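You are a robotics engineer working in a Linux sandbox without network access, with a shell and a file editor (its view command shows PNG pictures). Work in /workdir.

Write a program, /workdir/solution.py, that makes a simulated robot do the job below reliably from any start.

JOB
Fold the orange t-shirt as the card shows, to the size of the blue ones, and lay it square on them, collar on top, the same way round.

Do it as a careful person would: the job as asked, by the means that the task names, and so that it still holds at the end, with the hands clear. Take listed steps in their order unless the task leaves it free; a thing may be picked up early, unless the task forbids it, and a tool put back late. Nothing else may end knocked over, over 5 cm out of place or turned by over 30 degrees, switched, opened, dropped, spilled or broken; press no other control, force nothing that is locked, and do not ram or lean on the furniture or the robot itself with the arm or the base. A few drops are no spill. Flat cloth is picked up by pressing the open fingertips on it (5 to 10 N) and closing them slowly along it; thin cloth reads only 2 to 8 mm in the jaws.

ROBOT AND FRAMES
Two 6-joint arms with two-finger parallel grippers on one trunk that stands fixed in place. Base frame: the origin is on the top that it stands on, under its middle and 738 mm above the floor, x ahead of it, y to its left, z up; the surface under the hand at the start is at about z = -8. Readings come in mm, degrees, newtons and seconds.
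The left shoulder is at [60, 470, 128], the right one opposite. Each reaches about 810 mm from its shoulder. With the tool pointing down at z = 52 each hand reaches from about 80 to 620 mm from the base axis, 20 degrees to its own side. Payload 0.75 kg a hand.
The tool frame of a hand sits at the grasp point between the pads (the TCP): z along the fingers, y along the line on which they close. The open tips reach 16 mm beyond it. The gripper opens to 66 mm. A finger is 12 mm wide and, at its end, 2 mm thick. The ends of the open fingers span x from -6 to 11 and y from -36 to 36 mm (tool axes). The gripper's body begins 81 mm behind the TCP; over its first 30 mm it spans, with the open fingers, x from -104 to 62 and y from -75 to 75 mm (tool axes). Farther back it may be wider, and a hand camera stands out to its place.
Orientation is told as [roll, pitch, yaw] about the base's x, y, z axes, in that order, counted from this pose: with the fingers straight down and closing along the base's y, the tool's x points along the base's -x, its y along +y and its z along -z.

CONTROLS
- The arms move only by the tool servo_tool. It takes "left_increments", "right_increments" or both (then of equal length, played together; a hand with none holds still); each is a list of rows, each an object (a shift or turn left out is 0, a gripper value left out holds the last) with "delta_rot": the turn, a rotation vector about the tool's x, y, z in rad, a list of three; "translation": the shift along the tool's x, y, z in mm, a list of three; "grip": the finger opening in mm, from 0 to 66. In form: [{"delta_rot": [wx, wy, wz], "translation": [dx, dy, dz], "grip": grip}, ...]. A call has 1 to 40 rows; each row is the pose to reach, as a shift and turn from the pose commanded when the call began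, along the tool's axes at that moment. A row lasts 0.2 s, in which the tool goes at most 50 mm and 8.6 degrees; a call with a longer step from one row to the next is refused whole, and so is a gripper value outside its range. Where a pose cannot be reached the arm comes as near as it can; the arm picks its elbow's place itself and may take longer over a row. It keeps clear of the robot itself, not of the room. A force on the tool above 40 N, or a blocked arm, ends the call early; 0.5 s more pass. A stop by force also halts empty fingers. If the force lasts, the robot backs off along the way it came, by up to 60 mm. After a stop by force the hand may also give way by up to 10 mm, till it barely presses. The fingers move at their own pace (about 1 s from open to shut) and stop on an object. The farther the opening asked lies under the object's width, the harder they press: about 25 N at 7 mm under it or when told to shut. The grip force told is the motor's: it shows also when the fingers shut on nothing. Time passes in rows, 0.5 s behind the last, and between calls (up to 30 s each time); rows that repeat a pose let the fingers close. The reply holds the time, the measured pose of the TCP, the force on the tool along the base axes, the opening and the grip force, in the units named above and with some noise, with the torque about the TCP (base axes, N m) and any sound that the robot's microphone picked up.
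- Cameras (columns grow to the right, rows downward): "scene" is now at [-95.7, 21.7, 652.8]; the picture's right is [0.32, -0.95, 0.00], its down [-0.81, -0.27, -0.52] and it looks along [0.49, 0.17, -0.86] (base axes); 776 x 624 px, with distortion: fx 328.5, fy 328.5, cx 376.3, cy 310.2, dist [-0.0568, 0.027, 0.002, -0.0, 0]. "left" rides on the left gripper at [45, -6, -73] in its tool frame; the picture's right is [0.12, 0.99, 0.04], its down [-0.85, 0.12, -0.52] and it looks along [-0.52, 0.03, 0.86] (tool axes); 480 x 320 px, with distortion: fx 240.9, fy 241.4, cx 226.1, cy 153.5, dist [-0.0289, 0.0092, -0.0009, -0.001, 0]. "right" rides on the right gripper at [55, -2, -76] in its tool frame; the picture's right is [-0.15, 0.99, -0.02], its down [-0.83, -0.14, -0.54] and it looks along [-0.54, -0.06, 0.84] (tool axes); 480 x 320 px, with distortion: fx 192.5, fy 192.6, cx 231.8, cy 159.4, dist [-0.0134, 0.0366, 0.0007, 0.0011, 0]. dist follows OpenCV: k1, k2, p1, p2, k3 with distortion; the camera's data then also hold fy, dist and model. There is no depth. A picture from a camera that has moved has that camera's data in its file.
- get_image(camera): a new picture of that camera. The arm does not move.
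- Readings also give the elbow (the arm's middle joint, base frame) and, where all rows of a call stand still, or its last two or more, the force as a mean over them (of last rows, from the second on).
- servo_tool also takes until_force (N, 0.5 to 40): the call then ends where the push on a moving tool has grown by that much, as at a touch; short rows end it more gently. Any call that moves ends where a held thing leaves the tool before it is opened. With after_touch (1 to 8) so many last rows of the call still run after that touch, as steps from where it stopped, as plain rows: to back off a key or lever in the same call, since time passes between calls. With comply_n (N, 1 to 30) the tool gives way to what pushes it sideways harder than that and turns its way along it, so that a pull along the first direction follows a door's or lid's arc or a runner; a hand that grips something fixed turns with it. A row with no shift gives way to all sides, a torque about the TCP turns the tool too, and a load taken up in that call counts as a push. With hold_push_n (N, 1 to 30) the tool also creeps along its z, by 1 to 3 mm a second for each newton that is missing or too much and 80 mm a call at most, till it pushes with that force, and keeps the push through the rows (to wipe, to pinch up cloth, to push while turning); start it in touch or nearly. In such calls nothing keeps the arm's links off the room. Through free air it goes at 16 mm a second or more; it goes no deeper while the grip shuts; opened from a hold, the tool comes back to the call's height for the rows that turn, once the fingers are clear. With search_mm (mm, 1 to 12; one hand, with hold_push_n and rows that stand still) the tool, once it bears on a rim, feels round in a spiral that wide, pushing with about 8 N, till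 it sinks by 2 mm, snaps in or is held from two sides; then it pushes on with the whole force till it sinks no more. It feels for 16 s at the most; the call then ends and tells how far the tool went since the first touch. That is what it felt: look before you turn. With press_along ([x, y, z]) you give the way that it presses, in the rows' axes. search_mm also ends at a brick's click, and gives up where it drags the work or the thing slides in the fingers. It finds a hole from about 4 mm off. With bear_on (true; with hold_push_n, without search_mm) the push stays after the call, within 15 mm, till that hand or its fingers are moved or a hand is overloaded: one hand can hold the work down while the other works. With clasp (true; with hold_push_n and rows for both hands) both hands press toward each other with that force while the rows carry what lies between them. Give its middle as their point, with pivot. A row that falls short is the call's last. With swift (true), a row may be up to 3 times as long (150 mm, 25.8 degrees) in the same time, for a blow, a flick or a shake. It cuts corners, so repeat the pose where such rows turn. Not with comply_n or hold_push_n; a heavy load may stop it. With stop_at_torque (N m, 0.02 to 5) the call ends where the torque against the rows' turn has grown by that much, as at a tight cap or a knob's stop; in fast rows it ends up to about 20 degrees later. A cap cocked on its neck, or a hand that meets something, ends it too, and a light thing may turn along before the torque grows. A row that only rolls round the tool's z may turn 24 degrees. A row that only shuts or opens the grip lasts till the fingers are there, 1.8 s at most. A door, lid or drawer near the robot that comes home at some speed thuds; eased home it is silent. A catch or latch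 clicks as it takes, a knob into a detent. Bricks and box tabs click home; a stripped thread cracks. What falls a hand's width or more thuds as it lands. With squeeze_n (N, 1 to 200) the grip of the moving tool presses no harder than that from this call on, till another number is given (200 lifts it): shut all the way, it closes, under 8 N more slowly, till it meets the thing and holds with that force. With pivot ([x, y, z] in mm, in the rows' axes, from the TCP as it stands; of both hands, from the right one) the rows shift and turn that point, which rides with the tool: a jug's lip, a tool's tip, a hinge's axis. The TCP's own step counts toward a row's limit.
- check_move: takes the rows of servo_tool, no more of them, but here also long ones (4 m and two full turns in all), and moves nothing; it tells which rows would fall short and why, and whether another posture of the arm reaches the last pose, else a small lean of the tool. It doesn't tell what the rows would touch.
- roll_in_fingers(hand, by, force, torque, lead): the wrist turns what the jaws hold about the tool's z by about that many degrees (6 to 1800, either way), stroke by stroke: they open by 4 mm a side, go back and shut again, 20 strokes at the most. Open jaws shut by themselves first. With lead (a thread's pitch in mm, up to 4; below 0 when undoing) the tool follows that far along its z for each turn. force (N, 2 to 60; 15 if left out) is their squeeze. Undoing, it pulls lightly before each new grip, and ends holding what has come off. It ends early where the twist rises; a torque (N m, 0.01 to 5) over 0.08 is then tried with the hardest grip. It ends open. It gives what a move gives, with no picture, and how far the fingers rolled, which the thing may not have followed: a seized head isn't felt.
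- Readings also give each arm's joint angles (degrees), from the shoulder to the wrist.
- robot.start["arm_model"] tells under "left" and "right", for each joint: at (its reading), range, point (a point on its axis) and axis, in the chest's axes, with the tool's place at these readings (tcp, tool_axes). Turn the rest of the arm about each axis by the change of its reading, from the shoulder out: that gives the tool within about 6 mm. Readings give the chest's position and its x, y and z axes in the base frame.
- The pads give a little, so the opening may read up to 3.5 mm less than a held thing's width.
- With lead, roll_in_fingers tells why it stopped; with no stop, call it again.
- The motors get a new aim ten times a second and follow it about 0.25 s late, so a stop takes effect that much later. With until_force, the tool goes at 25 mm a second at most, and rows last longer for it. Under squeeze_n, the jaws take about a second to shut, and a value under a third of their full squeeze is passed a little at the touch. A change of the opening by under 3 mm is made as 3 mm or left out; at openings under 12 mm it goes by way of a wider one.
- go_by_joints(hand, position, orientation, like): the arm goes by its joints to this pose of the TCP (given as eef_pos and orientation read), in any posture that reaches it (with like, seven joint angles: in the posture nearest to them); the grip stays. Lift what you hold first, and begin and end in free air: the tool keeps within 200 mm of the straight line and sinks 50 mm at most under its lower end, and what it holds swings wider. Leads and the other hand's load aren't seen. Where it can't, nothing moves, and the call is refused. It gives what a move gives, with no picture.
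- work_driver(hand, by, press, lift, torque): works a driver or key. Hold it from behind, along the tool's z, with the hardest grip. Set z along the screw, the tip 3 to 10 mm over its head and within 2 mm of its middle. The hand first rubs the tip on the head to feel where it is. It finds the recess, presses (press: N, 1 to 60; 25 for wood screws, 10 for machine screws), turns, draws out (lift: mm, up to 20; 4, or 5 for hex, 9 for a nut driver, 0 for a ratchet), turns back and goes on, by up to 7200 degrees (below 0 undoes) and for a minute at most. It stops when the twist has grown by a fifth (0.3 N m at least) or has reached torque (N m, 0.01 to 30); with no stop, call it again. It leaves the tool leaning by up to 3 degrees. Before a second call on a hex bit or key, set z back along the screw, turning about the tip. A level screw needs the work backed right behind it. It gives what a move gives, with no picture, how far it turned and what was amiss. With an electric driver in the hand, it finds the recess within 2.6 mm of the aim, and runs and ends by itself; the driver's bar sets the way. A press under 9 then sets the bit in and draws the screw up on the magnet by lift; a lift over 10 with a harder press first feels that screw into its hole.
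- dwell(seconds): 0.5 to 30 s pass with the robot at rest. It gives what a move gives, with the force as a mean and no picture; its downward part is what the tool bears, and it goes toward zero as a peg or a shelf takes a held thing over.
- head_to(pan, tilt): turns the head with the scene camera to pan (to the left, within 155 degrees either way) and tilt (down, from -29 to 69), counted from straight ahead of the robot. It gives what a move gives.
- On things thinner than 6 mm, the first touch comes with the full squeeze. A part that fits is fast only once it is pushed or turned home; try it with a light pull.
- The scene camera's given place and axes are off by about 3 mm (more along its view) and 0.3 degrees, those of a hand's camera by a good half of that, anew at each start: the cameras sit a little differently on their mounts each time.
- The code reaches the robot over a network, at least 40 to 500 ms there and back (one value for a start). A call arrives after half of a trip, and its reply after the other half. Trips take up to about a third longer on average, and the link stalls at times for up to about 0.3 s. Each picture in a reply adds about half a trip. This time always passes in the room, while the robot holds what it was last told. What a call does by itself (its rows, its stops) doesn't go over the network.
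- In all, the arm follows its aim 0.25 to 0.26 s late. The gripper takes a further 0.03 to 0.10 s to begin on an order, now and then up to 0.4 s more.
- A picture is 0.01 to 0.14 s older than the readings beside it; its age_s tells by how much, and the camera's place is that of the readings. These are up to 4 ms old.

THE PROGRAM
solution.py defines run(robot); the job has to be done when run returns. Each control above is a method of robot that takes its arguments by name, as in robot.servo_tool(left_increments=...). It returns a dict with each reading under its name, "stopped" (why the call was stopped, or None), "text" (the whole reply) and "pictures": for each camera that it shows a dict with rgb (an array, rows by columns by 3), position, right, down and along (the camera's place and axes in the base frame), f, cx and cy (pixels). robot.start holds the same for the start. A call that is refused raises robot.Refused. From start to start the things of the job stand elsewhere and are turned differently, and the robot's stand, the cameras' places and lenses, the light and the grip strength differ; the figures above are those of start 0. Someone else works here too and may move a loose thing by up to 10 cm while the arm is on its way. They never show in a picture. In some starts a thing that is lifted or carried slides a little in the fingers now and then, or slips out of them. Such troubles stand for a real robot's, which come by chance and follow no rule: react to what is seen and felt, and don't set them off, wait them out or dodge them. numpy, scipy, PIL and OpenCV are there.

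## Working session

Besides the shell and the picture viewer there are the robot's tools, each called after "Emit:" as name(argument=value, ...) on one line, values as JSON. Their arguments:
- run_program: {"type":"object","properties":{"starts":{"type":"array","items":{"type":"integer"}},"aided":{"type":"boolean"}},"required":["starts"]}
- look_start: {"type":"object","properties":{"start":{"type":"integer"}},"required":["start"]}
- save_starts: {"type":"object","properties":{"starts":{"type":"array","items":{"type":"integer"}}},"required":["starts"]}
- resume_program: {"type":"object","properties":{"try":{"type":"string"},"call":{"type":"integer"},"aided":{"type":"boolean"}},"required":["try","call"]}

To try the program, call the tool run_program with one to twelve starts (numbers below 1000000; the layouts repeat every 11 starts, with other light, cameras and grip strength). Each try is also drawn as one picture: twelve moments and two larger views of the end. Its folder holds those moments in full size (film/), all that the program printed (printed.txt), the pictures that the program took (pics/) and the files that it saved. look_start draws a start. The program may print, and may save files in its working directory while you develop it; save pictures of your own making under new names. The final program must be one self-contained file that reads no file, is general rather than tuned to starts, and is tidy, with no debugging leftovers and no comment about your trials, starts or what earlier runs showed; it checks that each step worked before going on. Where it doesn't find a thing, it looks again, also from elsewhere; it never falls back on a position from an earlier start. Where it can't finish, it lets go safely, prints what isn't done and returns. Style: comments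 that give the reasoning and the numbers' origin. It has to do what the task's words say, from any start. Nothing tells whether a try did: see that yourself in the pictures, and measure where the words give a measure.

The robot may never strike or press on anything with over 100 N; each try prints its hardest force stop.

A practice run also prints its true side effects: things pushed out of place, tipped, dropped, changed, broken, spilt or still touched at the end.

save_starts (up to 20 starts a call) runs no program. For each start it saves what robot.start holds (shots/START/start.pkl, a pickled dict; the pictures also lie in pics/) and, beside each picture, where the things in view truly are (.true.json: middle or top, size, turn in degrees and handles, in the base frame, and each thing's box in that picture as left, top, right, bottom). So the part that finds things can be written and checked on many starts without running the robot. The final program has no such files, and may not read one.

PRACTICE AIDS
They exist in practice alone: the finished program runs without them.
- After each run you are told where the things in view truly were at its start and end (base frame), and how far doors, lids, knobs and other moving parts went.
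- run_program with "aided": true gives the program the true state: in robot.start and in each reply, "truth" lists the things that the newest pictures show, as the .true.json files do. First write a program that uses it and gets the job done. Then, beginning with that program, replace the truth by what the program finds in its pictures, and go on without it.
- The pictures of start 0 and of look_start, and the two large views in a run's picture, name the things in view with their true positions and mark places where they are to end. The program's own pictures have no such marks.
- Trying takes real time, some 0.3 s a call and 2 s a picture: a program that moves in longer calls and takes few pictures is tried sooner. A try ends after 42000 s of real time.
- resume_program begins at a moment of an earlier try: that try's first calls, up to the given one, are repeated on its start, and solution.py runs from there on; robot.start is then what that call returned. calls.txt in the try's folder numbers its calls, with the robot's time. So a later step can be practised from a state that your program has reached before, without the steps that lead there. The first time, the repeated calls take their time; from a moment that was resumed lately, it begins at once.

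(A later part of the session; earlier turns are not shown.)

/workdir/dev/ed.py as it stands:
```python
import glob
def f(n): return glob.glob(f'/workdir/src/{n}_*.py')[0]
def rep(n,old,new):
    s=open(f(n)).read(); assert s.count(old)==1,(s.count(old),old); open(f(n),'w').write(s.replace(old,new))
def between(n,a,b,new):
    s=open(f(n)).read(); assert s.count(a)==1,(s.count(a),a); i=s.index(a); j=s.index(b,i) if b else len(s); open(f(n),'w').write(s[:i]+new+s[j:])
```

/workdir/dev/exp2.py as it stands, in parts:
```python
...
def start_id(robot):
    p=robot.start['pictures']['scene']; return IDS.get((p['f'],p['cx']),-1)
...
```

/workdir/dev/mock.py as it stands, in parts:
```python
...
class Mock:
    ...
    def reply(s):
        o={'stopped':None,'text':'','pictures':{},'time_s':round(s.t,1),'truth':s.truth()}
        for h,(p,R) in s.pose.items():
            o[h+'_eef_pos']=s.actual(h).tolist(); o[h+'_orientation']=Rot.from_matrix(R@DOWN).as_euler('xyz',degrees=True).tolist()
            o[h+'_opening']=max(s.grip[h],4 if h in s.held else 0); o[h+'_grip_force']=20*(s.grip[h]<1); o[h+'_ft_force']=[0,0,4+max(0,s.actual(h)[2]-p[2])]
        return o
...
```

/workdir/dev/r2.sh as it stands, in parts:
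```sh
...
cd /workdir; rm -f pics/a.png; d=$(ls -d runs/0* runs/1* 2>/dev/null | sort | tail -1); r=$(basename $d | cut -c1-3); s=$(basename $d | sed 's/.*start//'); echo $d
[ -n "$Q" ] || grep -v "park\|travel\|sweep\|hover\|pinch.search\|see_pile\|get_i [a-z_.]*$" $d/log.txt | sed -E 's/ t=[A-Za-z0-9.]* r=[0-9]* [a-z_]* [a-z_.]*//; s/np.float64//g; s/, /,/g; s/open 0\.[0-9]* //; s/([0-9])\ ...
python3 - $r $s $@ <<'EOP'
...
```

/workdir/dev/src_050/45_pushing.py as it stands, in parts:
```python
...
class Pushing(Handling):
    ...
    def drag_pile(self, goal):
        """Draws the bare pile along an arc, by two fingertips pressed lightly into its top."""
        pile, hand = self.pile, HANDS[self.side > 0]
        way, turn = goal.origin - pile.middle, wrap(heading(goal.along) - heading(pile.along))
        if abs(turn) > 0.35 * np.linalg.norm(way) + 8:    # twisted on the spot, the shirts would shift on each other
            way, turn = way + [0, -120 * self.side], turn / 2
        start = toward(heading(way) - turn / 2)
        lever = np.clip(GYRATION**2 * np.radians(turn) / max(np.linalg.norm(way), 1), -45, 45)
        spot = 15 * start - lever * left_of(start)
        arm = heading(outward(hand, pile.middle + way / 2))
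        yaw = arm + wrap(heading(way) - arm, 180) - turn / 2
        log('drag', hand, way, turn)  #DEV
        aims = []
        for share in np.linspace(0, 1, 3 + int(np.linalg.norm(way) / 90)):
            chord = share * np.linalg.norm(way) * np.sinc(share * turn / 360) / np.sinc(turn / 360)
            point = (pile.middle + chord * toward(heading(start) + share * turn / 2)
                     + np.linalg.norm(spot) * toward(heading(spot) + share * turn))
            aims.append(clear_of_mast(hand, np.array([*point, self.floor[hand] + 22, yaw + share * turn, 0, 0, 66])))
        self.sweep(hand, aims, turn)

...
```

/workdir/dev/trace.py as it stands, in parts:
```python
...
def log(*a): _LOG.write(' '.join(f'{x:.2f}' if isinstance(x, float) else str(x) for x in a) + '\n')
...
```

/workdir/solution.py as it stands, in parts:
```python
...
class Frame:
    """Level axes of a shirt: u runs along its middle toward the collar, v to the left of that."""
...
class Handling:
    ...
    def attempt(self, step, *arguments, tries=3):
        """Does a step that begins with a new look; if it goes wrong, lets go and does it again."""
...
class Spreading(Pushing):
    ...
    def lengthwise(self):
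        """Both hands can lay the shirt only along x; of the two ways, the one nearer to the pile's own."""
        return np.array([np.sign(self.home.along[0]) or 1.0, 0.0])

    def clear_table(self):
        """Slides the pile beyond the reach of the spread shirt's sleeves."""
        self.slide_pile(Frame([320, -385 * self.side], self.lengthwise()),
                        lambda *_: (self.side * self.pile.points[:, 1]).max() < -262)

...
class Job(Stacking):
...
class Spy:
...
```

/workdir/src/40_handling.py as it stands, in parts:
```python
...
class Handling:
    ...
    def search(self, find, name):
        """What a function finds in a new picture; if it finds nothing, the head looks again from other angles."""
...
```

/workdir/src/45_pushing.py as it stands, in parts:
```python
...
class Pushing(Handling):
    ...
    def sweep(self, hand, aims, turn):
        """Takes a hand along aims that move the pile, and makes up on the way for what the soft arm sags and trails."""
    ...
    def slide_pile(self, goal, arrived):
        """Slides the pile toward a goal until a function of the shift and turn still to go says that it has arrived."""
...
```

View /workdir/pics/a.png

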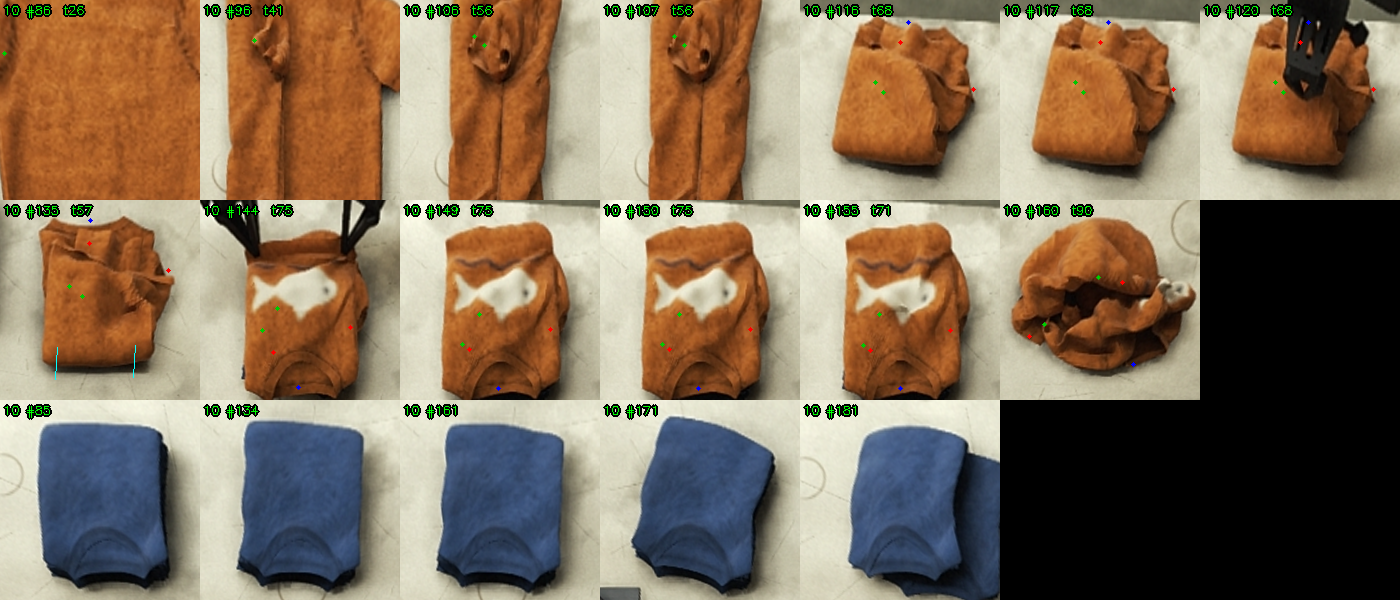

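```bash
cd /workdir; grep -E "feel_table \|" runs/041_start10/log.txt | tail -1 | cut -c1-200; grep -E "^push|push_pile.sweep \|" runs/052_start10/log.txt | sed -E 's/ t=[A-Za-z0-9.]* r=[0-9]* [a-z_]* [a-z_.]*//; s/ +/ /g' | cut -c1-120; for s in 27 28 31; do echo == $s;  grep -E "feel_table \|" runs/050_start$s/log.txt | tail -1 | sed -E 's/ t=[A-Za-z0-9.]* r=[0-9]* [a-z_]* [a-z_.]*//'; grep -E "^push|see_pile.search" runs/050_start$s/log.txt | sed -E 's/.* B /B /' | tail -9 | tr '\n' ';'; echo; done; grep -E "fold_hem_up" runs/052_start10/log.txt | grep servo | sed -E 's/ t=[A-Za-z0-9.]* r=[0-9]* [a-z_]* [a-z_.]*//; s/ +/ /g' | cut -c1-170
```

```text
7 t=10.2 r=9 servo survey.feel_table | l [439.3 129.9 -1.6 -42.4 -0.5 0.5 19.6] g0 F[ 0 -1 17] | r [ 440. -130.5 -3.1 41.7 -0.4 -0.5 20.3] g0 F[ 4 2 16]
push left 90 [ -0. -89.8] -> [342. 65.] -176.97
127 | l [316.7 499.3 19. -87.3 0.7 -22. 63.5] g0 F[2 0 5]
128 | l [318.8 473.4 14.4 -87.1 0.2 -22.1 63.5] g0 F[ 7 3 -1]
129 | l [322.7 364.7 12.1 -87.1 0.3 -21.8 63.5] g0 F[-8 2 3]
130 | l [331.7 258. 14.3 -86.9 0.2 -21.6 63.5] g0 F[-7 4 2]
131 | l [340.2 150. 11.5 -86.8 0.7 -21.5 63.5] g0 F[-8 7 1]
132 | l [338.5 170.5 89.4 -86.9 -0.4 -20.8 63.5] g0 F[ 2 -2 -6]
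push right 270 [-40.9 89.8] -> [273.1 273.3] 164.15
164 | r [376.6 -47.9 13.5 87.1 1. 29.5 65.9] g0 F[2 0 4]
165 | r [376.3 -24. 8.8 87.3 0.8 29.1 65.9] g0 F[-8 -8 1]
166 | r [349.3 48.1 13.3 82.7 2.9 28.9 65.9] g0 F[ -7 -12 1]
167 | r [320.8 116.3 9. 78.4 5.6 28.4 65.9] g0 F[ -7 -16 1]
168 | r [291.2 181.7 10.2 74.2 7.9 27.4 65.9] g0 F[ -6 -18 0]
169 | r [279.7 154. 78.6 74.3 7.2 26.1 65.9] g0 F[ 1 2 -6]
push left 270 [16.2 89.8] -> [337.1 387.1] 176.15
174 | l [ 241.5 151.8 15.8 -102.8 4.3 21.7 65.2] g0 F[ 0 -2 4]
175 | l [ 248.4 176.4 5.6 -102.3 3.7 22.8 65.2] g0 F[ 5 -12 -3]
176 | l [272.2 221.2 12.6 -99.8 2.8 22.9 65.2] g0 F[ 5 -10 -4]
177 | l [292.9 262.2 15. -96.8 1.7 23. 65.2] g0 F[ 7 -9 -4]
178 | l [312.1 304. 14.6 -93.9 0.2 23. 65.2] g0 F[ 8 -7 -4]
179 | l [314.3 283.7 102.3 -94.2 0.3 23.4 65.2] g0 F[ 2 -1 -6]
== 27
9 | l [479.3 130.1 -9.1 -38.4 -0.4 0.5 20. ] g0 F[-3 2 20] | r [ 138.7 -127.1 -11.4 76.5 0.1 -0.2 19.4] g0 F[-2 -5 24]
B [[357, 276, 20], [356, 284, 0]];B [[324, 377, 19], [320, 380, 0]];B [[324, 377, 19], [320, 380, 0]];B [[323, 71, 17], [319, 78, -1]];B [[323, 71, 17], [319, 78, -1]];push right 270 [ 7.1 89.5] -> [350.2 247.8] 147.21;B [[358, 228, 16], [359, 235, -1]];push left 270 [-22.3  89.5] -> [380.6 271.2] 140.46;B [[378, 269, 16], [379, 276, -1]];
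== 28
7 | l [438.5 129.6 -5.2 -41.7 -0.3 0.4 19.4] g0 F[ 0 0 13] | r [ 440.8 -131.1 -4.2 41.8 -0.3 -0.4 19.4] g0 F[ 4 4 15]
B [[293, 385, 25], [287, 390, 5]];B [[293, 385, 25], [287, 390, 5]];B [[293, 385, 25], [287, 390, 5]];B [[317, 60, 23], [310, 70, 4]];B [[317, 60, 22], [310, 70, 4]];push right 270 [-34.1  89.7] -> [279.3 282. ] 150.82;B [[279, 266, 22], [277, 276, 4]];push left 270 [-24.   89.7] -> [318.8 395.3] -174.02;B [[300, 381, 22], [292, 387, 4]];
== 31
7 | l [439.1 130.4 -2.5 -42.3 -0.6 0.5 19.8] g0 F[-4 4 15] | r [ 440.3 -131. -2.3 41.6 -0.5 -0.5 19.6] g0 F[ 2 1 17]
B [[318, 66, 22], [310, 75, 5]];push right 270 [ 2.6 90.4] -> [344.2 157.3] -151.69;B [[334, 142, 22], [322, 145, 5]];push left 0 [-105.1   15.1] -> [309.7 143.7] -138.25;B [[304, 134, 22], [294, 136, 5]];push right 270 [41.3 90.4] -> [298.8 187.3] -139.26;B [[297, 171, 22], [286, 172, 5]];push left 270 [-8.4 90.4] -> [272.9 216.6] -124.49;B [[274, 207, 22], [264, 205, 5]];
108 | l [ 126.7 72.5 33.2 -107.8 -3. -32.1 41. ] g0 F[1 0 4] | r [104. -46. 32.7 87.6 7.9 23.1 42.4] g0 F[2 2 4]
111 | l [ 126.7 75. 7.9 -107.6 -3.4 -30.9 41.2] g1 F[ 2 7 16] | r [ 99.6 -44.6 4. 88.2 8. 23.4 42. ] g0 F[-1 -5 19]
112 | l [ 141.7 74.9 8.1 -107.3 -3.5 -30.8 2.1] g20 F[ 0 -2 -8] | r [119.5 -51. 3.7 87.8 7.8 21.5 1.7] g20 F[ 1 0 -7]
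113 | l [ 497.2 63. 15. -107.1 -1.7 -24.2 2.1] g20 F[-13 8 2] | r [504.1 -63.4 10.8 87.5 -3.8 24.1 1.5] g21 F[-15 -10 2]
114 | l [ 526.9 62.9 68.1 -106.9 -1.4 -24.4 26. ] g0 F[ 4 -4 -6] | r [529.7 -63.8 67.9 87.5 -3.1 24.8 25.6] g0 F[-1 0 -5]
```

```bash
cd /workdir && cat dev/ids.py | cut -c1-300; grep -l "push" dev/*.py; for d in runs/0*; do c=$(grep -c "^push" $d/log.txt 2>/dev/null); [ "${c:-0}" -gt 0 ] && echo -n "$(basename $d):$c "; done; echo; grep -n "push the lowest\|z = self.floor\[hand\] +\|lean, hand" dev/src_030/45* dev/src_038/45* 2>/dev/null
```

```text
IDS={(328.5, 376.3): 0, (356.0, 381.0): 1, (390.5, 367.2): 2, (360.6, 369.3): 3, (440.2, 391.4): 4, (360.6, 394.2): 5, (445.2, 386.9): 6, (381.0, 400.6): 7, (365.7, 403.1): 8, (357.1, 386.6): 9, (382.6, 374.0): 10, (358.3, 381.7): 11, (392.0, 376.8): 12, (397.6, 408.8): 13, (394.1, 390.3): 14, (438.
def start_id(robot):
    p=robot.start['pictures']['scene']; return IDS.get((p['f'],p['cx']),-1)
dev/b4.py
dev/pushsim.py
027_start6:10 031_start6:3 034_start6:9 039_start10:3 039_start5:2 039_start7:9 041_start0:2 041_start1:1 041_start10:3 041_start2:2 041_start5:2 041_start6:2 050_start27:2 050_start28:2 050_start31:4 052_start10:3 
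dev/src_030/45_pushing.py:69:        # The soft pile and the soft arm together yield by 10 mm.  The tips push the lowest shirt at half its height.
dev/src_030/45_pushing.py:96:                for lean, hand in itertools.product((20, 12, 30), HANDS):
dev/src_038/45_pushing.py:69:        # The tips push the lowest shirt at half its height; leaning fingers lie 0.2 mm a degree lower than they read.
dev/src_038/45_pushing.py:70:        z = self.floor[hand] + 10 + 0.2 * lean
dev/src_038/45_pushing.py:98:                for lean, hand in itertools.product((22, 30, 14), HANDS):
```

```bash
cd /workdir && cat > dev/ps.py <<'E'
import re,sys,glob,numpy as np
for d in sorted(sum([glob.glob(f'/workdir/runs/{r}_start*') for r in sys.argv[1].split(',')],[])):
    L=open(d+'/log.txt').read().split('\n'); B=None; cur=None
    for l in L:
        if l.startswith('push'): cur=[l.split()[1][0]+l.split()[2],[]]
        m=re.search(r'sweep(?:\.press)? \| [lr] \[([^\]]*)\] g\d+ F\[([^\]]*)\]',l)
        if m and cur: cur[1].append(np.array(m[1].split()+m[2].split(),float))
        if 'see_pile' in l and ' B ' in l:
            b=eval(l.split(' B ')[1]); b=np.array(sorted(b,key=lambda p:-p[2]))
            if cur and len(cur[1])>3 and len(b)==2 and B is not None and len(B)==2:
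                A=np.array(cur[1][:-1]); n=A[-1,4:6]/np.linalg.norm(A[-1,4:6]); cam=np.array([-np.cos(np.radians(A[-1,3])),-np.sin(np.radians(A[-1,3]))])@n
                print(d.split('/')[-1],cur[0],A[-1,:2].round().astype(int),'lean',round(np.linalg.norm(A[-1,4:6])),'cam',round(cam),'z',(A[:,2]-B[1,2]+8).round().astype(int),'Fz',A[:,9].astype(int),'shear',round(((b[0]-b[1])-(B[0]-B[1]))[:2]@n),'off',round(np.linalg.norm((b[0]-b[1])[:2])),'moved',round(np.linalg.norm((b[1]-B[1])[:2])))
            B=b; cur=None
E
python3 dev/ps.py 027,031,034,039,041,050,052 | sed -E 's/ +/ /g; s/_start/:/; s/Fz \[[^]]*\] //'
```

```text
039:10 r270 [356 140] lean 29 cam -1 z [17 14 12 13 12] shear 0 off 10 moved 165
039:10 l270 [468 268] lean 24 cam 1 z [17 2 16 15 17] shear 3 off 8 moved 128
039:10 l270 [470 285] lean 24 cam 1 z [17 3 14 16 16] shear 1 off 8 moved 17
039:5 r270 [293 173] lean 30 cam -1 z [13 8 12 14 12] shear -3 off 6 moved 161
039:5 l270 [348 188] lean 22 cam 1 z [19 9 11 14 15] shear 1 off 5 moved 55
039:7 l270 [ 219 -202] lean 30 cam -1 z [15 13 12 7 12] shear 6 off 10 moved 197
039:7 r270 [ 296 -320] lean 22 cam 1 z [17 8 14 16 16] shear -2 off 11 moved 140
039:7 r270 [ 310 -307] lean 22 cam 1 z [17 10 14 14 14] shear 0 off 10 moved 1
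039:7 r270 [ 324 -312] lean 22 cam 1 z [15 7 15 14 14] shear 0 off 10 moved 9
039:7 r270 [ 323 -308] lean 22 cam 1 z [14 7 14 14 14] shear 0 off 10 moved 0
039:7 r270 [ 324 -309] lean 22 cam 1 z [20 12 10 14 13] shear 0 off 10 moved 0
039:7 r270 [ 324 -307] lean 22 cam 1 z [19 11 12 13 13] shear 0 off 10 moved 0
039:7 r270 [ 325 -307] lean 22 cam 1 z [17 10 13 14 14] shear 0 off 10 moved 0
041:0 l270 [ 264 -113] lean 21 cam -1 z [17 12 15 16 16] shear 2 off 7 moved 132
041:0 r180 [ 327 -188] lean 22 cam 1 z [17 13 13 13 13] shear -1 off 6 moved 28
041:1 l270 [ 276 -144] lean 21 cam -1 z [16 11 12 13 14] shear 1 off 7 moved 151
041:10 r270 [360 139] lean 29 cam -1 z [18 12 11 12 14] shear 0 off 9 moved 162
041:10 l270 [464 280] lean 24 cam 1 z [18 1 14 16 17] shear 0 off 9 moved 135
041:10 l180 [375 260] lean 22 cam -1 z [18 14 14 16 15] shear 2 off 10 moved 9
041:2 r270 [330 161] lean 30 cam -1 z [17 11 14 14 14] shear 4 off 10 moved 163
041:2 l270 [328 220] lean 23 cam 1 z [17 6 14 13 13] shear 2 off 10 moved 60
041:5 r270 [291 170] lean 30 cam -1 z [15 10 12 11 12] shear -2 off 6 moved 163
041:5 l270 [325 196] lean 22 cam 1 z [17 8 13 14 15] shear 0 off 6 moved 53
041:6 r270 [284 192] lean 33 cam -1 z [16 12 14 15 14] shear -2 off 11 moved 212
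041:6 l270 [300 311] lean 23 cam 1 z [16 8 15 15 12] shear 3 off 10 moved 121
050:27 r270 [300 182] lean 31 cam -1 z [14 10 11 12 10] shear -3 off 7 moved 162
050:27 l270 [345 192] lean 22 cam 1 z [16 5 14 16 14] shear 0 off 7 moved 46
050:28 r270 [270 191] lean 30 cam -1 z [16 11 14 13 14] shear -2 off 10 moved 209
050:28 l270 [349 314] lean 23 cam 1 z [16 7 14 13 13] shear 3 off 10 moved 112
050:31 r270 [385 82] lean 30 cam -1 z [20 15 14 16 15] shear 4 off 12 moved 71
050:31 l0 [393 198] lean 22 cam 1 z [15 4 14 17 18] shear 1 off 10 moved 29
050:31 r270 [324 95] lean 30 cam -1 z [17 14 15 16 16] shear 0 off 11 moved 37
050:31 l270 [347 177] lean 24 cam 1 z [11 6 16 16 16] shear 3 off 10 moved 40
052:10 l90 [340 150] lean 22 cam -1 z [20 15 13 15 12] shear 0 off 5 moved 311
052:10 r270 [291 182] lean 29 cam -1 z [16 11 15 11 12] shear 0 off 6 moved 196
052:10 l270 [312 304] lean 23 cam 1 z [18 8 15 17 17] shear 55 off 56 moved 76
```

```bash
cd /workdir && cp dev/src_050/45_pushing.py src/ && cat > /tmp/e.py <<'E'
exec(open('/workdir/dev/ed.py').read())
rep(45,'''        # The tips push the lowest shirt at half its height; leaning fingers lie 0.2 mm a degree lower than they read.
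        z = self.floor[hand] + 10 + 0.2 * lean
        # The soft pile yields by 6 mm.
        for share, ahead in ((0, -25), (0, 2), (1 / 3, 6), (2 / 3, 6), (1, 6)):
''','''        # The soft pile yields by 6 mm.  The tips stay below the lowest shirt's middle, or they would ride up on it.
        for share, ahead, height in ((0, -25, 10), (0, 2, 10), (1 / 3, 6, 5), (2 / 3, 6, 5), (1, 6, 5)):
            z = self.floor[hand] + height + 0.2 * lean    # a leaning finger's corner is that much lower
''')
E
python3 /tmp/e.py; cat > dev/exp8.py <<'E'
def run(robot):
    global AHEAD, DEPTH
    k=[0,11,9,4,15,8,19,1].index(start_id(robot)); AHEAD, DEPTH = [(15,22),(45,22),(15,27),(45,27),(45,31),(30,27),(0,27),(55,25)][k]
    robot = Spy(robot); job = robot.job = Job(robot); log('ROUND', AHEAD, DEPTH)
    job.attempt(job.survey); job.clear_table(); al=job.lengthwise()
    for n in range(4):
        job.slide_pile(Frame([305 - 20 * al[0], -(90 if k==7 else 60) * job.side], al), lambda way, turn: np.linalg.norm(way) < 25 and abs(turn) < 12)
        if n==3 or job.arms.reply['time_s']>100: break
        job.clear_table()
    job.drag_pile=job.push_pile
    job.slide_pile(job.home, lambda way, turn: np.linalg.norm(way) < 22 and abs(turn) < 14 or job.arms.reply['time_s']>150)
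E
sh dev/build.sh dev/exp8.py; sed -i 's/spot = 15 \* start/spot = AHEAD * start/; s/self.floor\[hand\] + 22, yaw/self.floor[hand] + DEPTH, yaw/' solution.py; grep -c "AHEAD\|DEPTH" solution.py
```

```text
5
```

Emit:
run_program(starts=[0,11,9,4,15,8,19,1], aided=true)

```text
start 0: the program ran to its end; ended at 126 s after 102 calls; force stops 0; side effects: none; picture: runs/053_start0/film.png
truly, at the start (base frame, mm): orange t-shirt middle [190.0, 219.0, 20.0], its own corners (two of the hem, then the upper outer ends) [[198.0, 168.0, -7.0], [168.0, 226.0, -7.0], [128.0, 282.0, -7.0], [256.0, 182.0, -7.0]], the middle of its top edge [175.0, 274.0, 13.0], 20% lying open; folded blue t-shirt middle [224.0, -185.0, 21.0]; folded blue t-shirt middle [230.0, -190.0, 1.0]; clothes peg box middle [790.0, -413.0, 42.0], turned -90.0 degrees
truly, at the end (base frame, mm): orange t-shirt middle [190.0, 219.0, 20.0], its own corners (two of the hem, then the upper outer ends) [[198.0, 168.0, -7.0], [168.0, 226.0, -7.0], [128.0, 282.0, -7.0], [256.0, 182.0, -7.0]], the middle of its top edge [175.0, 274.0, 13.0], 20% lying open; folded blue t-shirt middle [220.0, -184.0, 18.0]; folded blue t-shirt middle [225.0, -186.0, 0.0]

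start 11: the program ran to its end; ended at 142 s after 102 calls; force stops 0; side effects: none; picture: runs/053_start11/film.png
truly, at the start (base frame, mm): orange t-shirt middle [190.0, 219.0, 20.0], its own corners (two of the hem, then the upper outer ends) [[198.0, 168.0, -7.0], [168.0, 226.0, -7.0], [128.0, 282.0, -7.0], [256.0, 182.0, -7.0]], the middle of its top edge [175.0, 274.0, 13.0], 20% lying open; folded blue t-shirt middle [224.0, -185.0, 21.0]; folded blue t-shirt middle [230.0, -190.0, 1.0]; clothes peg box middle [790.0, -413.0, 42.0], turned -90.0 degrees; folding card middle [648.0, 192.0, 124.0], turned -81.0 degrees
truly, at the end (base frame, mm): orange t-shirt middle [190.0, 219.0, 20.0], its own corners (two of the hem, then the upper outer ends) [[198.0, 168.0, -7.0], [168.0, 226.0, -7.0], [128.0, 282.0, -7.0], [256.0, 182.0, -7.0]], the middle of its top edge [175.0, 274.0, 13.0], 20% lying open; folded blue t-shirt middle [222.0, -194.0, 17.0]; folded blue t-shirt middle [227.0, -194.0, 0.0]

start 9: the program crashed; ended at 320 s after 188 calls; force stops 0; side effects: cp pile was pushed out of place; cp pile was pushed out of place; picture: runs/053_start9/film.png
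truly, at the start (base frame, mm): orange t-shirt middle [308.0, -261.0, 26.0], its own corners (two of the hem, then the upper outer ends) [[343.0, -224.0, -2.0], [316.0, -283.0, -2.0], [296.0, -349.0, -2.0], [296.0, -186.0, -2.0]], the middle of its top edge [274.0, -307.0, 19.0], 20% lying open; folded blue t-shirt middle [266.0, 215.0, 27.0]; folded blue t-shirt middle [258.0, 213.0, 7.0]
truly, at the end (base frame, mm): orange t-shirt middle [308.0, -261.0, 26.0], its own corners (two of the hem, then the upper outer ends) [[343.0, -224.0, -2.0], [316.0, -283.0, -2.0], [296.0, -349.0, -2.0], [296.0, -186.0, -2.0]], the middle of its top edge [274.0, -307.0, 19.0], 20% lying open; folded blue t-shirt middle [311.0, 471.0, 19.0]; folded blue t-shirt middle [283.0, 431.0, 5.0]
Traceback (most recent call last):
  File "solution.py", line 1636, in run
    job.slide_pile(Frame([305 - 20 * al[0], -(90 if k==7 else 60) * job.side], al), lambda way, turn: np.linalg.norm(way) < 25 and abs(turn) < 12)
    ~~~~~~~~~~~~~~^^^^^^^^^^^^^^^^^^^^^^^^^^^^^^^^^^^^^^^^^^^^^^^^^^^^^^^^^^^^^^^^^^^^^^^^^^^^^^^^^^^^^^^^^^^^^^^^^^^^^^^^^^^^^^^^^^^^^^^^^^^^^^^^
  File "solution.py", line 1057, in slide_pile
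    raise Trouble("the pile does not get to where it is slid")
<run_path>.Trouble: the pile does not get to where it is slid

start 4: the program ran to its end; ended at 131 s after 98 calls; force stops 0; side effects: none; picture: runs/053_start4/film.png
truly, at the start (base frame, mm): orange t-shirt middle [270.0, 207.0, 26.0], its own corners (two of the hem, then the upper outer ends) [[267.0, 156.0, -1.0], [251.0, 219.0, -2.0], [224.0, 282.0, -2.0], [327.0, 157.0, -2.0]], the middle of its top edge [267.0, 264.0, 19.0], 20% lying open; clothes peg box middle [752.0, -453.0, 47.0], turned -96.0 degrees; folded blue t-shirt middle [133.0, -166.0, 27.0]; folded blue t-shirt middle [140.0, -170.0, 7.0]
truly, at the end (base frame, mm): orange t-shirt middle [270.0, 207.0, 26.0], its own corners (two of the hem, then the upper outer ends) [[267.0, 156.0, -1.0], [251.0, 219.0, -2.0], [224.0, 282.0, -2.0], [327.0, 157.0, -2.0]], the middle of its top edge [267.0, 264.0, 19.0], 20% lying open; folded blue t-shirt middle [124.0, -169.0, 23.0]; folded blue t-shirt middle [127.0, -164.0, 6.0]

start 15: the program crashed; ended at 165 s after 100 calls; force stops 0; side effects: cp pile was pushed out of place; picture: runs/053_start15/film.png
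truly, at the start (base frame, mm): orange t-shirt middle [270.0, 207.0, 26.0], its own corners (two of the hem, then the upper outer ends) [[267.0, 156.0, -1.0], [251.0, 219.0, -2.0], [224.0, 282.0, -2.0], [327.0, 157.0, -2.0]], the middle of its top edge [267.0, 264.0, 19.0], 20% lying open; clothes peg box middle [752.0, -453.0, 47.0], turned -96.0 degrees; folded blue t-shirt middle [133.0, -166.0, 27.0]; folded blue t-shirt middle [140.0, -170.0, 7.0]
truly, at the end (base frame, mm): orange t-shirt middle [270.0, 207.0, 26.0], its own corners (two of the hem, then the upper outer ends) [[267.0, 156.0, -1.0], [251.0, 219.0, -2.0], [224.0, 282.0, -2.0], [327.0, 157.0, -2.0]], the middle of its top edge [267.0, 264.0, 19.0], 20% lying open; folded blue t-shirt middle [205.0, -236.0, 26.0]; folded blue t-shirt middle [202.0, -230.0, 7.0]
Traceback (most recent call last):
  File "solution.py", line 1634, in run
    job.attempt(job.survey); job.clear_table(); al=job.lengthwise()
                             ~~~~~~~~~~~~~~~^^
  File "solution.py", line 1100, in clear_table
    self.slide_pile(Frame([320, -385 * self.side], self.lengthwise()),
    ~~~~~~~~~~~~~~~^^^^^^^^^^^^^^^^^^^^^^^^^^^^^^^^^^^^^^^^^^^^^^^^^^^
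  File "solution.py", line 1057, in slide_pile
    raise Trouble("the pile does not get to where it is slid")
<run_path>.Trouble: the pile does not get to where it is slid

start 8: the program ran to its end; ended at 186 s after 143 calls; force stops 0; side effects: cp pile was pushed out of place; picture: runs/053_start8/film.png
truly, at the start (base frame, mm): orange t-shirt middle [264.0, 207.0, 28.0], its own corners (two of the hem, then the upper outer ends) [[238.0, 163.0, 0.0], [252.0, 227.0, 0.0], [256.0, 295.0, 0.0], [292.0, 137.0, 0.0]], the middle of its top edge [286.0, 260.0, 21.0], 20% lying open; clothes peg box middle [742.0, -438.0, 49.0], turned -97.0 degrees; folded blue t-shirt middle [187.0, -200.0, 29.0]; folded blue t-shirt middle [191.0, -207.0, 9.0]; folding card middle [674.0, 180.0, 132.0], turned -88.0 degrees
truly, at the end (base frame, mm): orange t-shirt middle [264.0, 207.0, 28.0], its own corners (two of the hem, then the upper outer ends) [[238.0, 163.0, 0.0], [252.0, 227.0, 0.0], [256.0, 295.0, 0.0], [292.0, 137.0, 0.0]], the middle of its top edge [286.0, 260.0, 21.0], 20% lying open; folded blue t-shirt middle [299.0, -96.0, 7.0]; folded blue t-shirt middle [292.0, -75.0, 24.0]

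start 19: the program ran to its end; ended at 149 s after 95 calls; force stops 0; side effects: none; picture: runs/053_start19/film.png
truly, at the start (base frame, mm): orange t-shirt middle [264.0, 207.0, 28.0], its own corners (two of the hem, then the upper outer ends) [[238.0, 163.0, 0.0], [252.0, 227.0, 0.0], [256.0, 295.0, 0.0], [292.0, 137.0, 0.0]], the middle of its top edge [286.0, 260.0, 21.0], 20% lying open; clothes peg box middle [742.0, -438.0, 49.0], turned -97.0 degrees; folded blue t-shirt middle [187.0, -200.0, 29.0]; folded blue t-shirt middle [191.0, -207.0, 9.0]
truly, at the end (base frame, mm): orange t-shirt middle [264.0, 207.0, 28.0], its own corners (two of the hem, then the upper outer ends) [[238.0, 163.0, 0.0], [252.0, 227.0, 0.0], [256.0, 295.0, 0.0], [292.0, 137.0, 0.0]], the middle of its top edge [286.0, 260.0, 21.0], 20% lying open; folded blue t-shirt middle [185.0, -219.0, 25.0]; folded blue t-shirt middle [188.0, -219.0, 7.0]

start 1: the program crashed; ended at 187 s after 120 calls; force stops 0; side effects: cp pile was pushed out of place; picture: runs/053_start1/film.png
truly, at the start (base frame, mm): orange t-shirt middle [172.0, 118.0, 26.0], its own corners (two of the hem, then the upper outer ends) [[178.0, 66.0, -1.0], [150.0, 126.0, -2.0], [113.0, 183.0, -2.0], [237.0, 78.0, -2.0]], the middle of its top edge [159.0, 173.0, 19.0], 20% lying open; folded blue t-shirt middle [262.0, -213.0, 27.0]; folded blue t-shirt middle [269.0, -219.0, 7.0]; clothes peg box middle [763.0, -483.0, 47.0], turned -94.0 degrees
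truly, at the end (base frame, mm): orange t-shirt middle [172.0, 118.0, 26.0], its own corners (two of the hem, then the upper outer ends) [[178.0, 66.0, -1.0], [150.0, 126.0, -2.0], [113.0, 183.0, -2.0], [237.0, 78.0, -2.0]], the middle of its top edge [159.0, 173.0, 19.0], 20% lying open; folded blue t-shirt middle [315.0, -315.0, 23.0]; folded blue t-shirt middle [316.0, -290.0, 6.0]
Traceback (most recent call last):
  File "solution.py", line 1638, in run
    job.clear_table()
    ~~~~~~~~~~~~~~~^^
  File "solution.py", line 1100, in clear_table
    self.slide_pile(Frame([320, -385 * self.side], self.lengthwise()),
    ~~~~~~~~~~~~~~~^^^^^^^^^^^^^^^^^^^^^^^^^^^^^^^^^^^^^^^^^^^^^^^^^^^
  File "solution.py", line 1057, in slide_pile
    raise Trouble("the pile does not get to where it is slid")
<run_path>.Trouble: the pile does not get to where it is slid
```

```bash
cd /workdir && for s in 0 11 9 4 15 8 19 1; do echo -n "$s $(grep ^ROUND runs/053_start$s/log.txt): "; grep "^pile" runs/053_start$s/log.txt | tr -d '[]' | awk '{if ((p-$3)^2>9) printf "%d@%d,%d ", $(NF-1), $3, $4; p=$3}'; echo; done; python3 dev/ps.py 053 | sed -E 's/ +/ /g; s/_start/:/; s/Fz \[[^]]*\] //'
```

```text
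0 ROUND 15 22: 179@-186,3 168@-377,4 167@-67,0 165@-379,1 165@-64,-1 164@-376,0 164@-62,-1 162@-173,5 166@-185,6 
11 ROUND 45 22: 177@-190,2 168@-375,0 170@-68,-5 165@-369,-4 167@-63,-3 164@-378,0 165@-64,-1 163@-204,2 166@-198,4 
9 ROUND 15 27: 180@217,-124 173@369,177 168@68,-176 173@213,-173 178@284,175 179@289,-3 195@392,-68 175@433,77 
4 ROUND 45 27: 179@-164,7 171@-349,-6 171@-356,-7 188@-361,174 176@-479,-72 175@-207,-33 174@-203,-32 174@-68,-3 171@-193,-10 176@-163,3 
15 ROUND 45 31: 178@-169,8 181@-233,0 
8 ROUND 30 27: 178@-195,-13 171@-377,5 172@-76,-2 168@-223,-6 165@-364,-5 164@-371,-1 166@-80,1 164@-190,-5 164@-267,-10 165@-327,-3 165@-367,-2 169@-228,-9 176@-217,-8 181@-79,1 
19 ROUND 0 27: 179@-197,-13 171@-374,-6 169@-76,-5 180@-341,171 174@-477,-91 170@-90,7 167@-74,4 166@-221,-15 170@-215,-8 
1 ROUND 55 25: 177@-216,1 170@-366,-5 169@-203,-8 167@-93,1 168@-204,4 167@-291,2 192@-299,3 
053:0 l270 [269 -88] lean 21 cam -1 z [17 13 12 11 11] shear 2 off 7 moved 113
053:0 r180 [ 319 -148] lean 23 cam 1 z [15 4 6 8 9] shear -2 off 5 moved 38
053:11 l270 [ 272 -114] lean 21 cam -1 z [20 13 11 10 11] shear 1 off 6 moved 142
053:11 r180 [ 323 -220] lean 23 cam 1 z [16 8 8 8 8] shear -1 off 5 moved 39
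053:19 l270 [ 293 -159] lean 31 cam -1 z [17 12 8 9 8] shear -1 off 4 moved 163
053:19 r180 [ 291 -219] lean 23 cam 1 z [18 9 9 10 10] shear -1 off 3 moved 60
053:4 l270 [ 272 -124] lean 21 cam -1 z [16 12 10 9 9] shear 1 off 6 moved 143
053:4 r180 [ 231 -163] lean 23 cam 1 z [18 9 9 10 10] shear -1 off 6 moved 113
```

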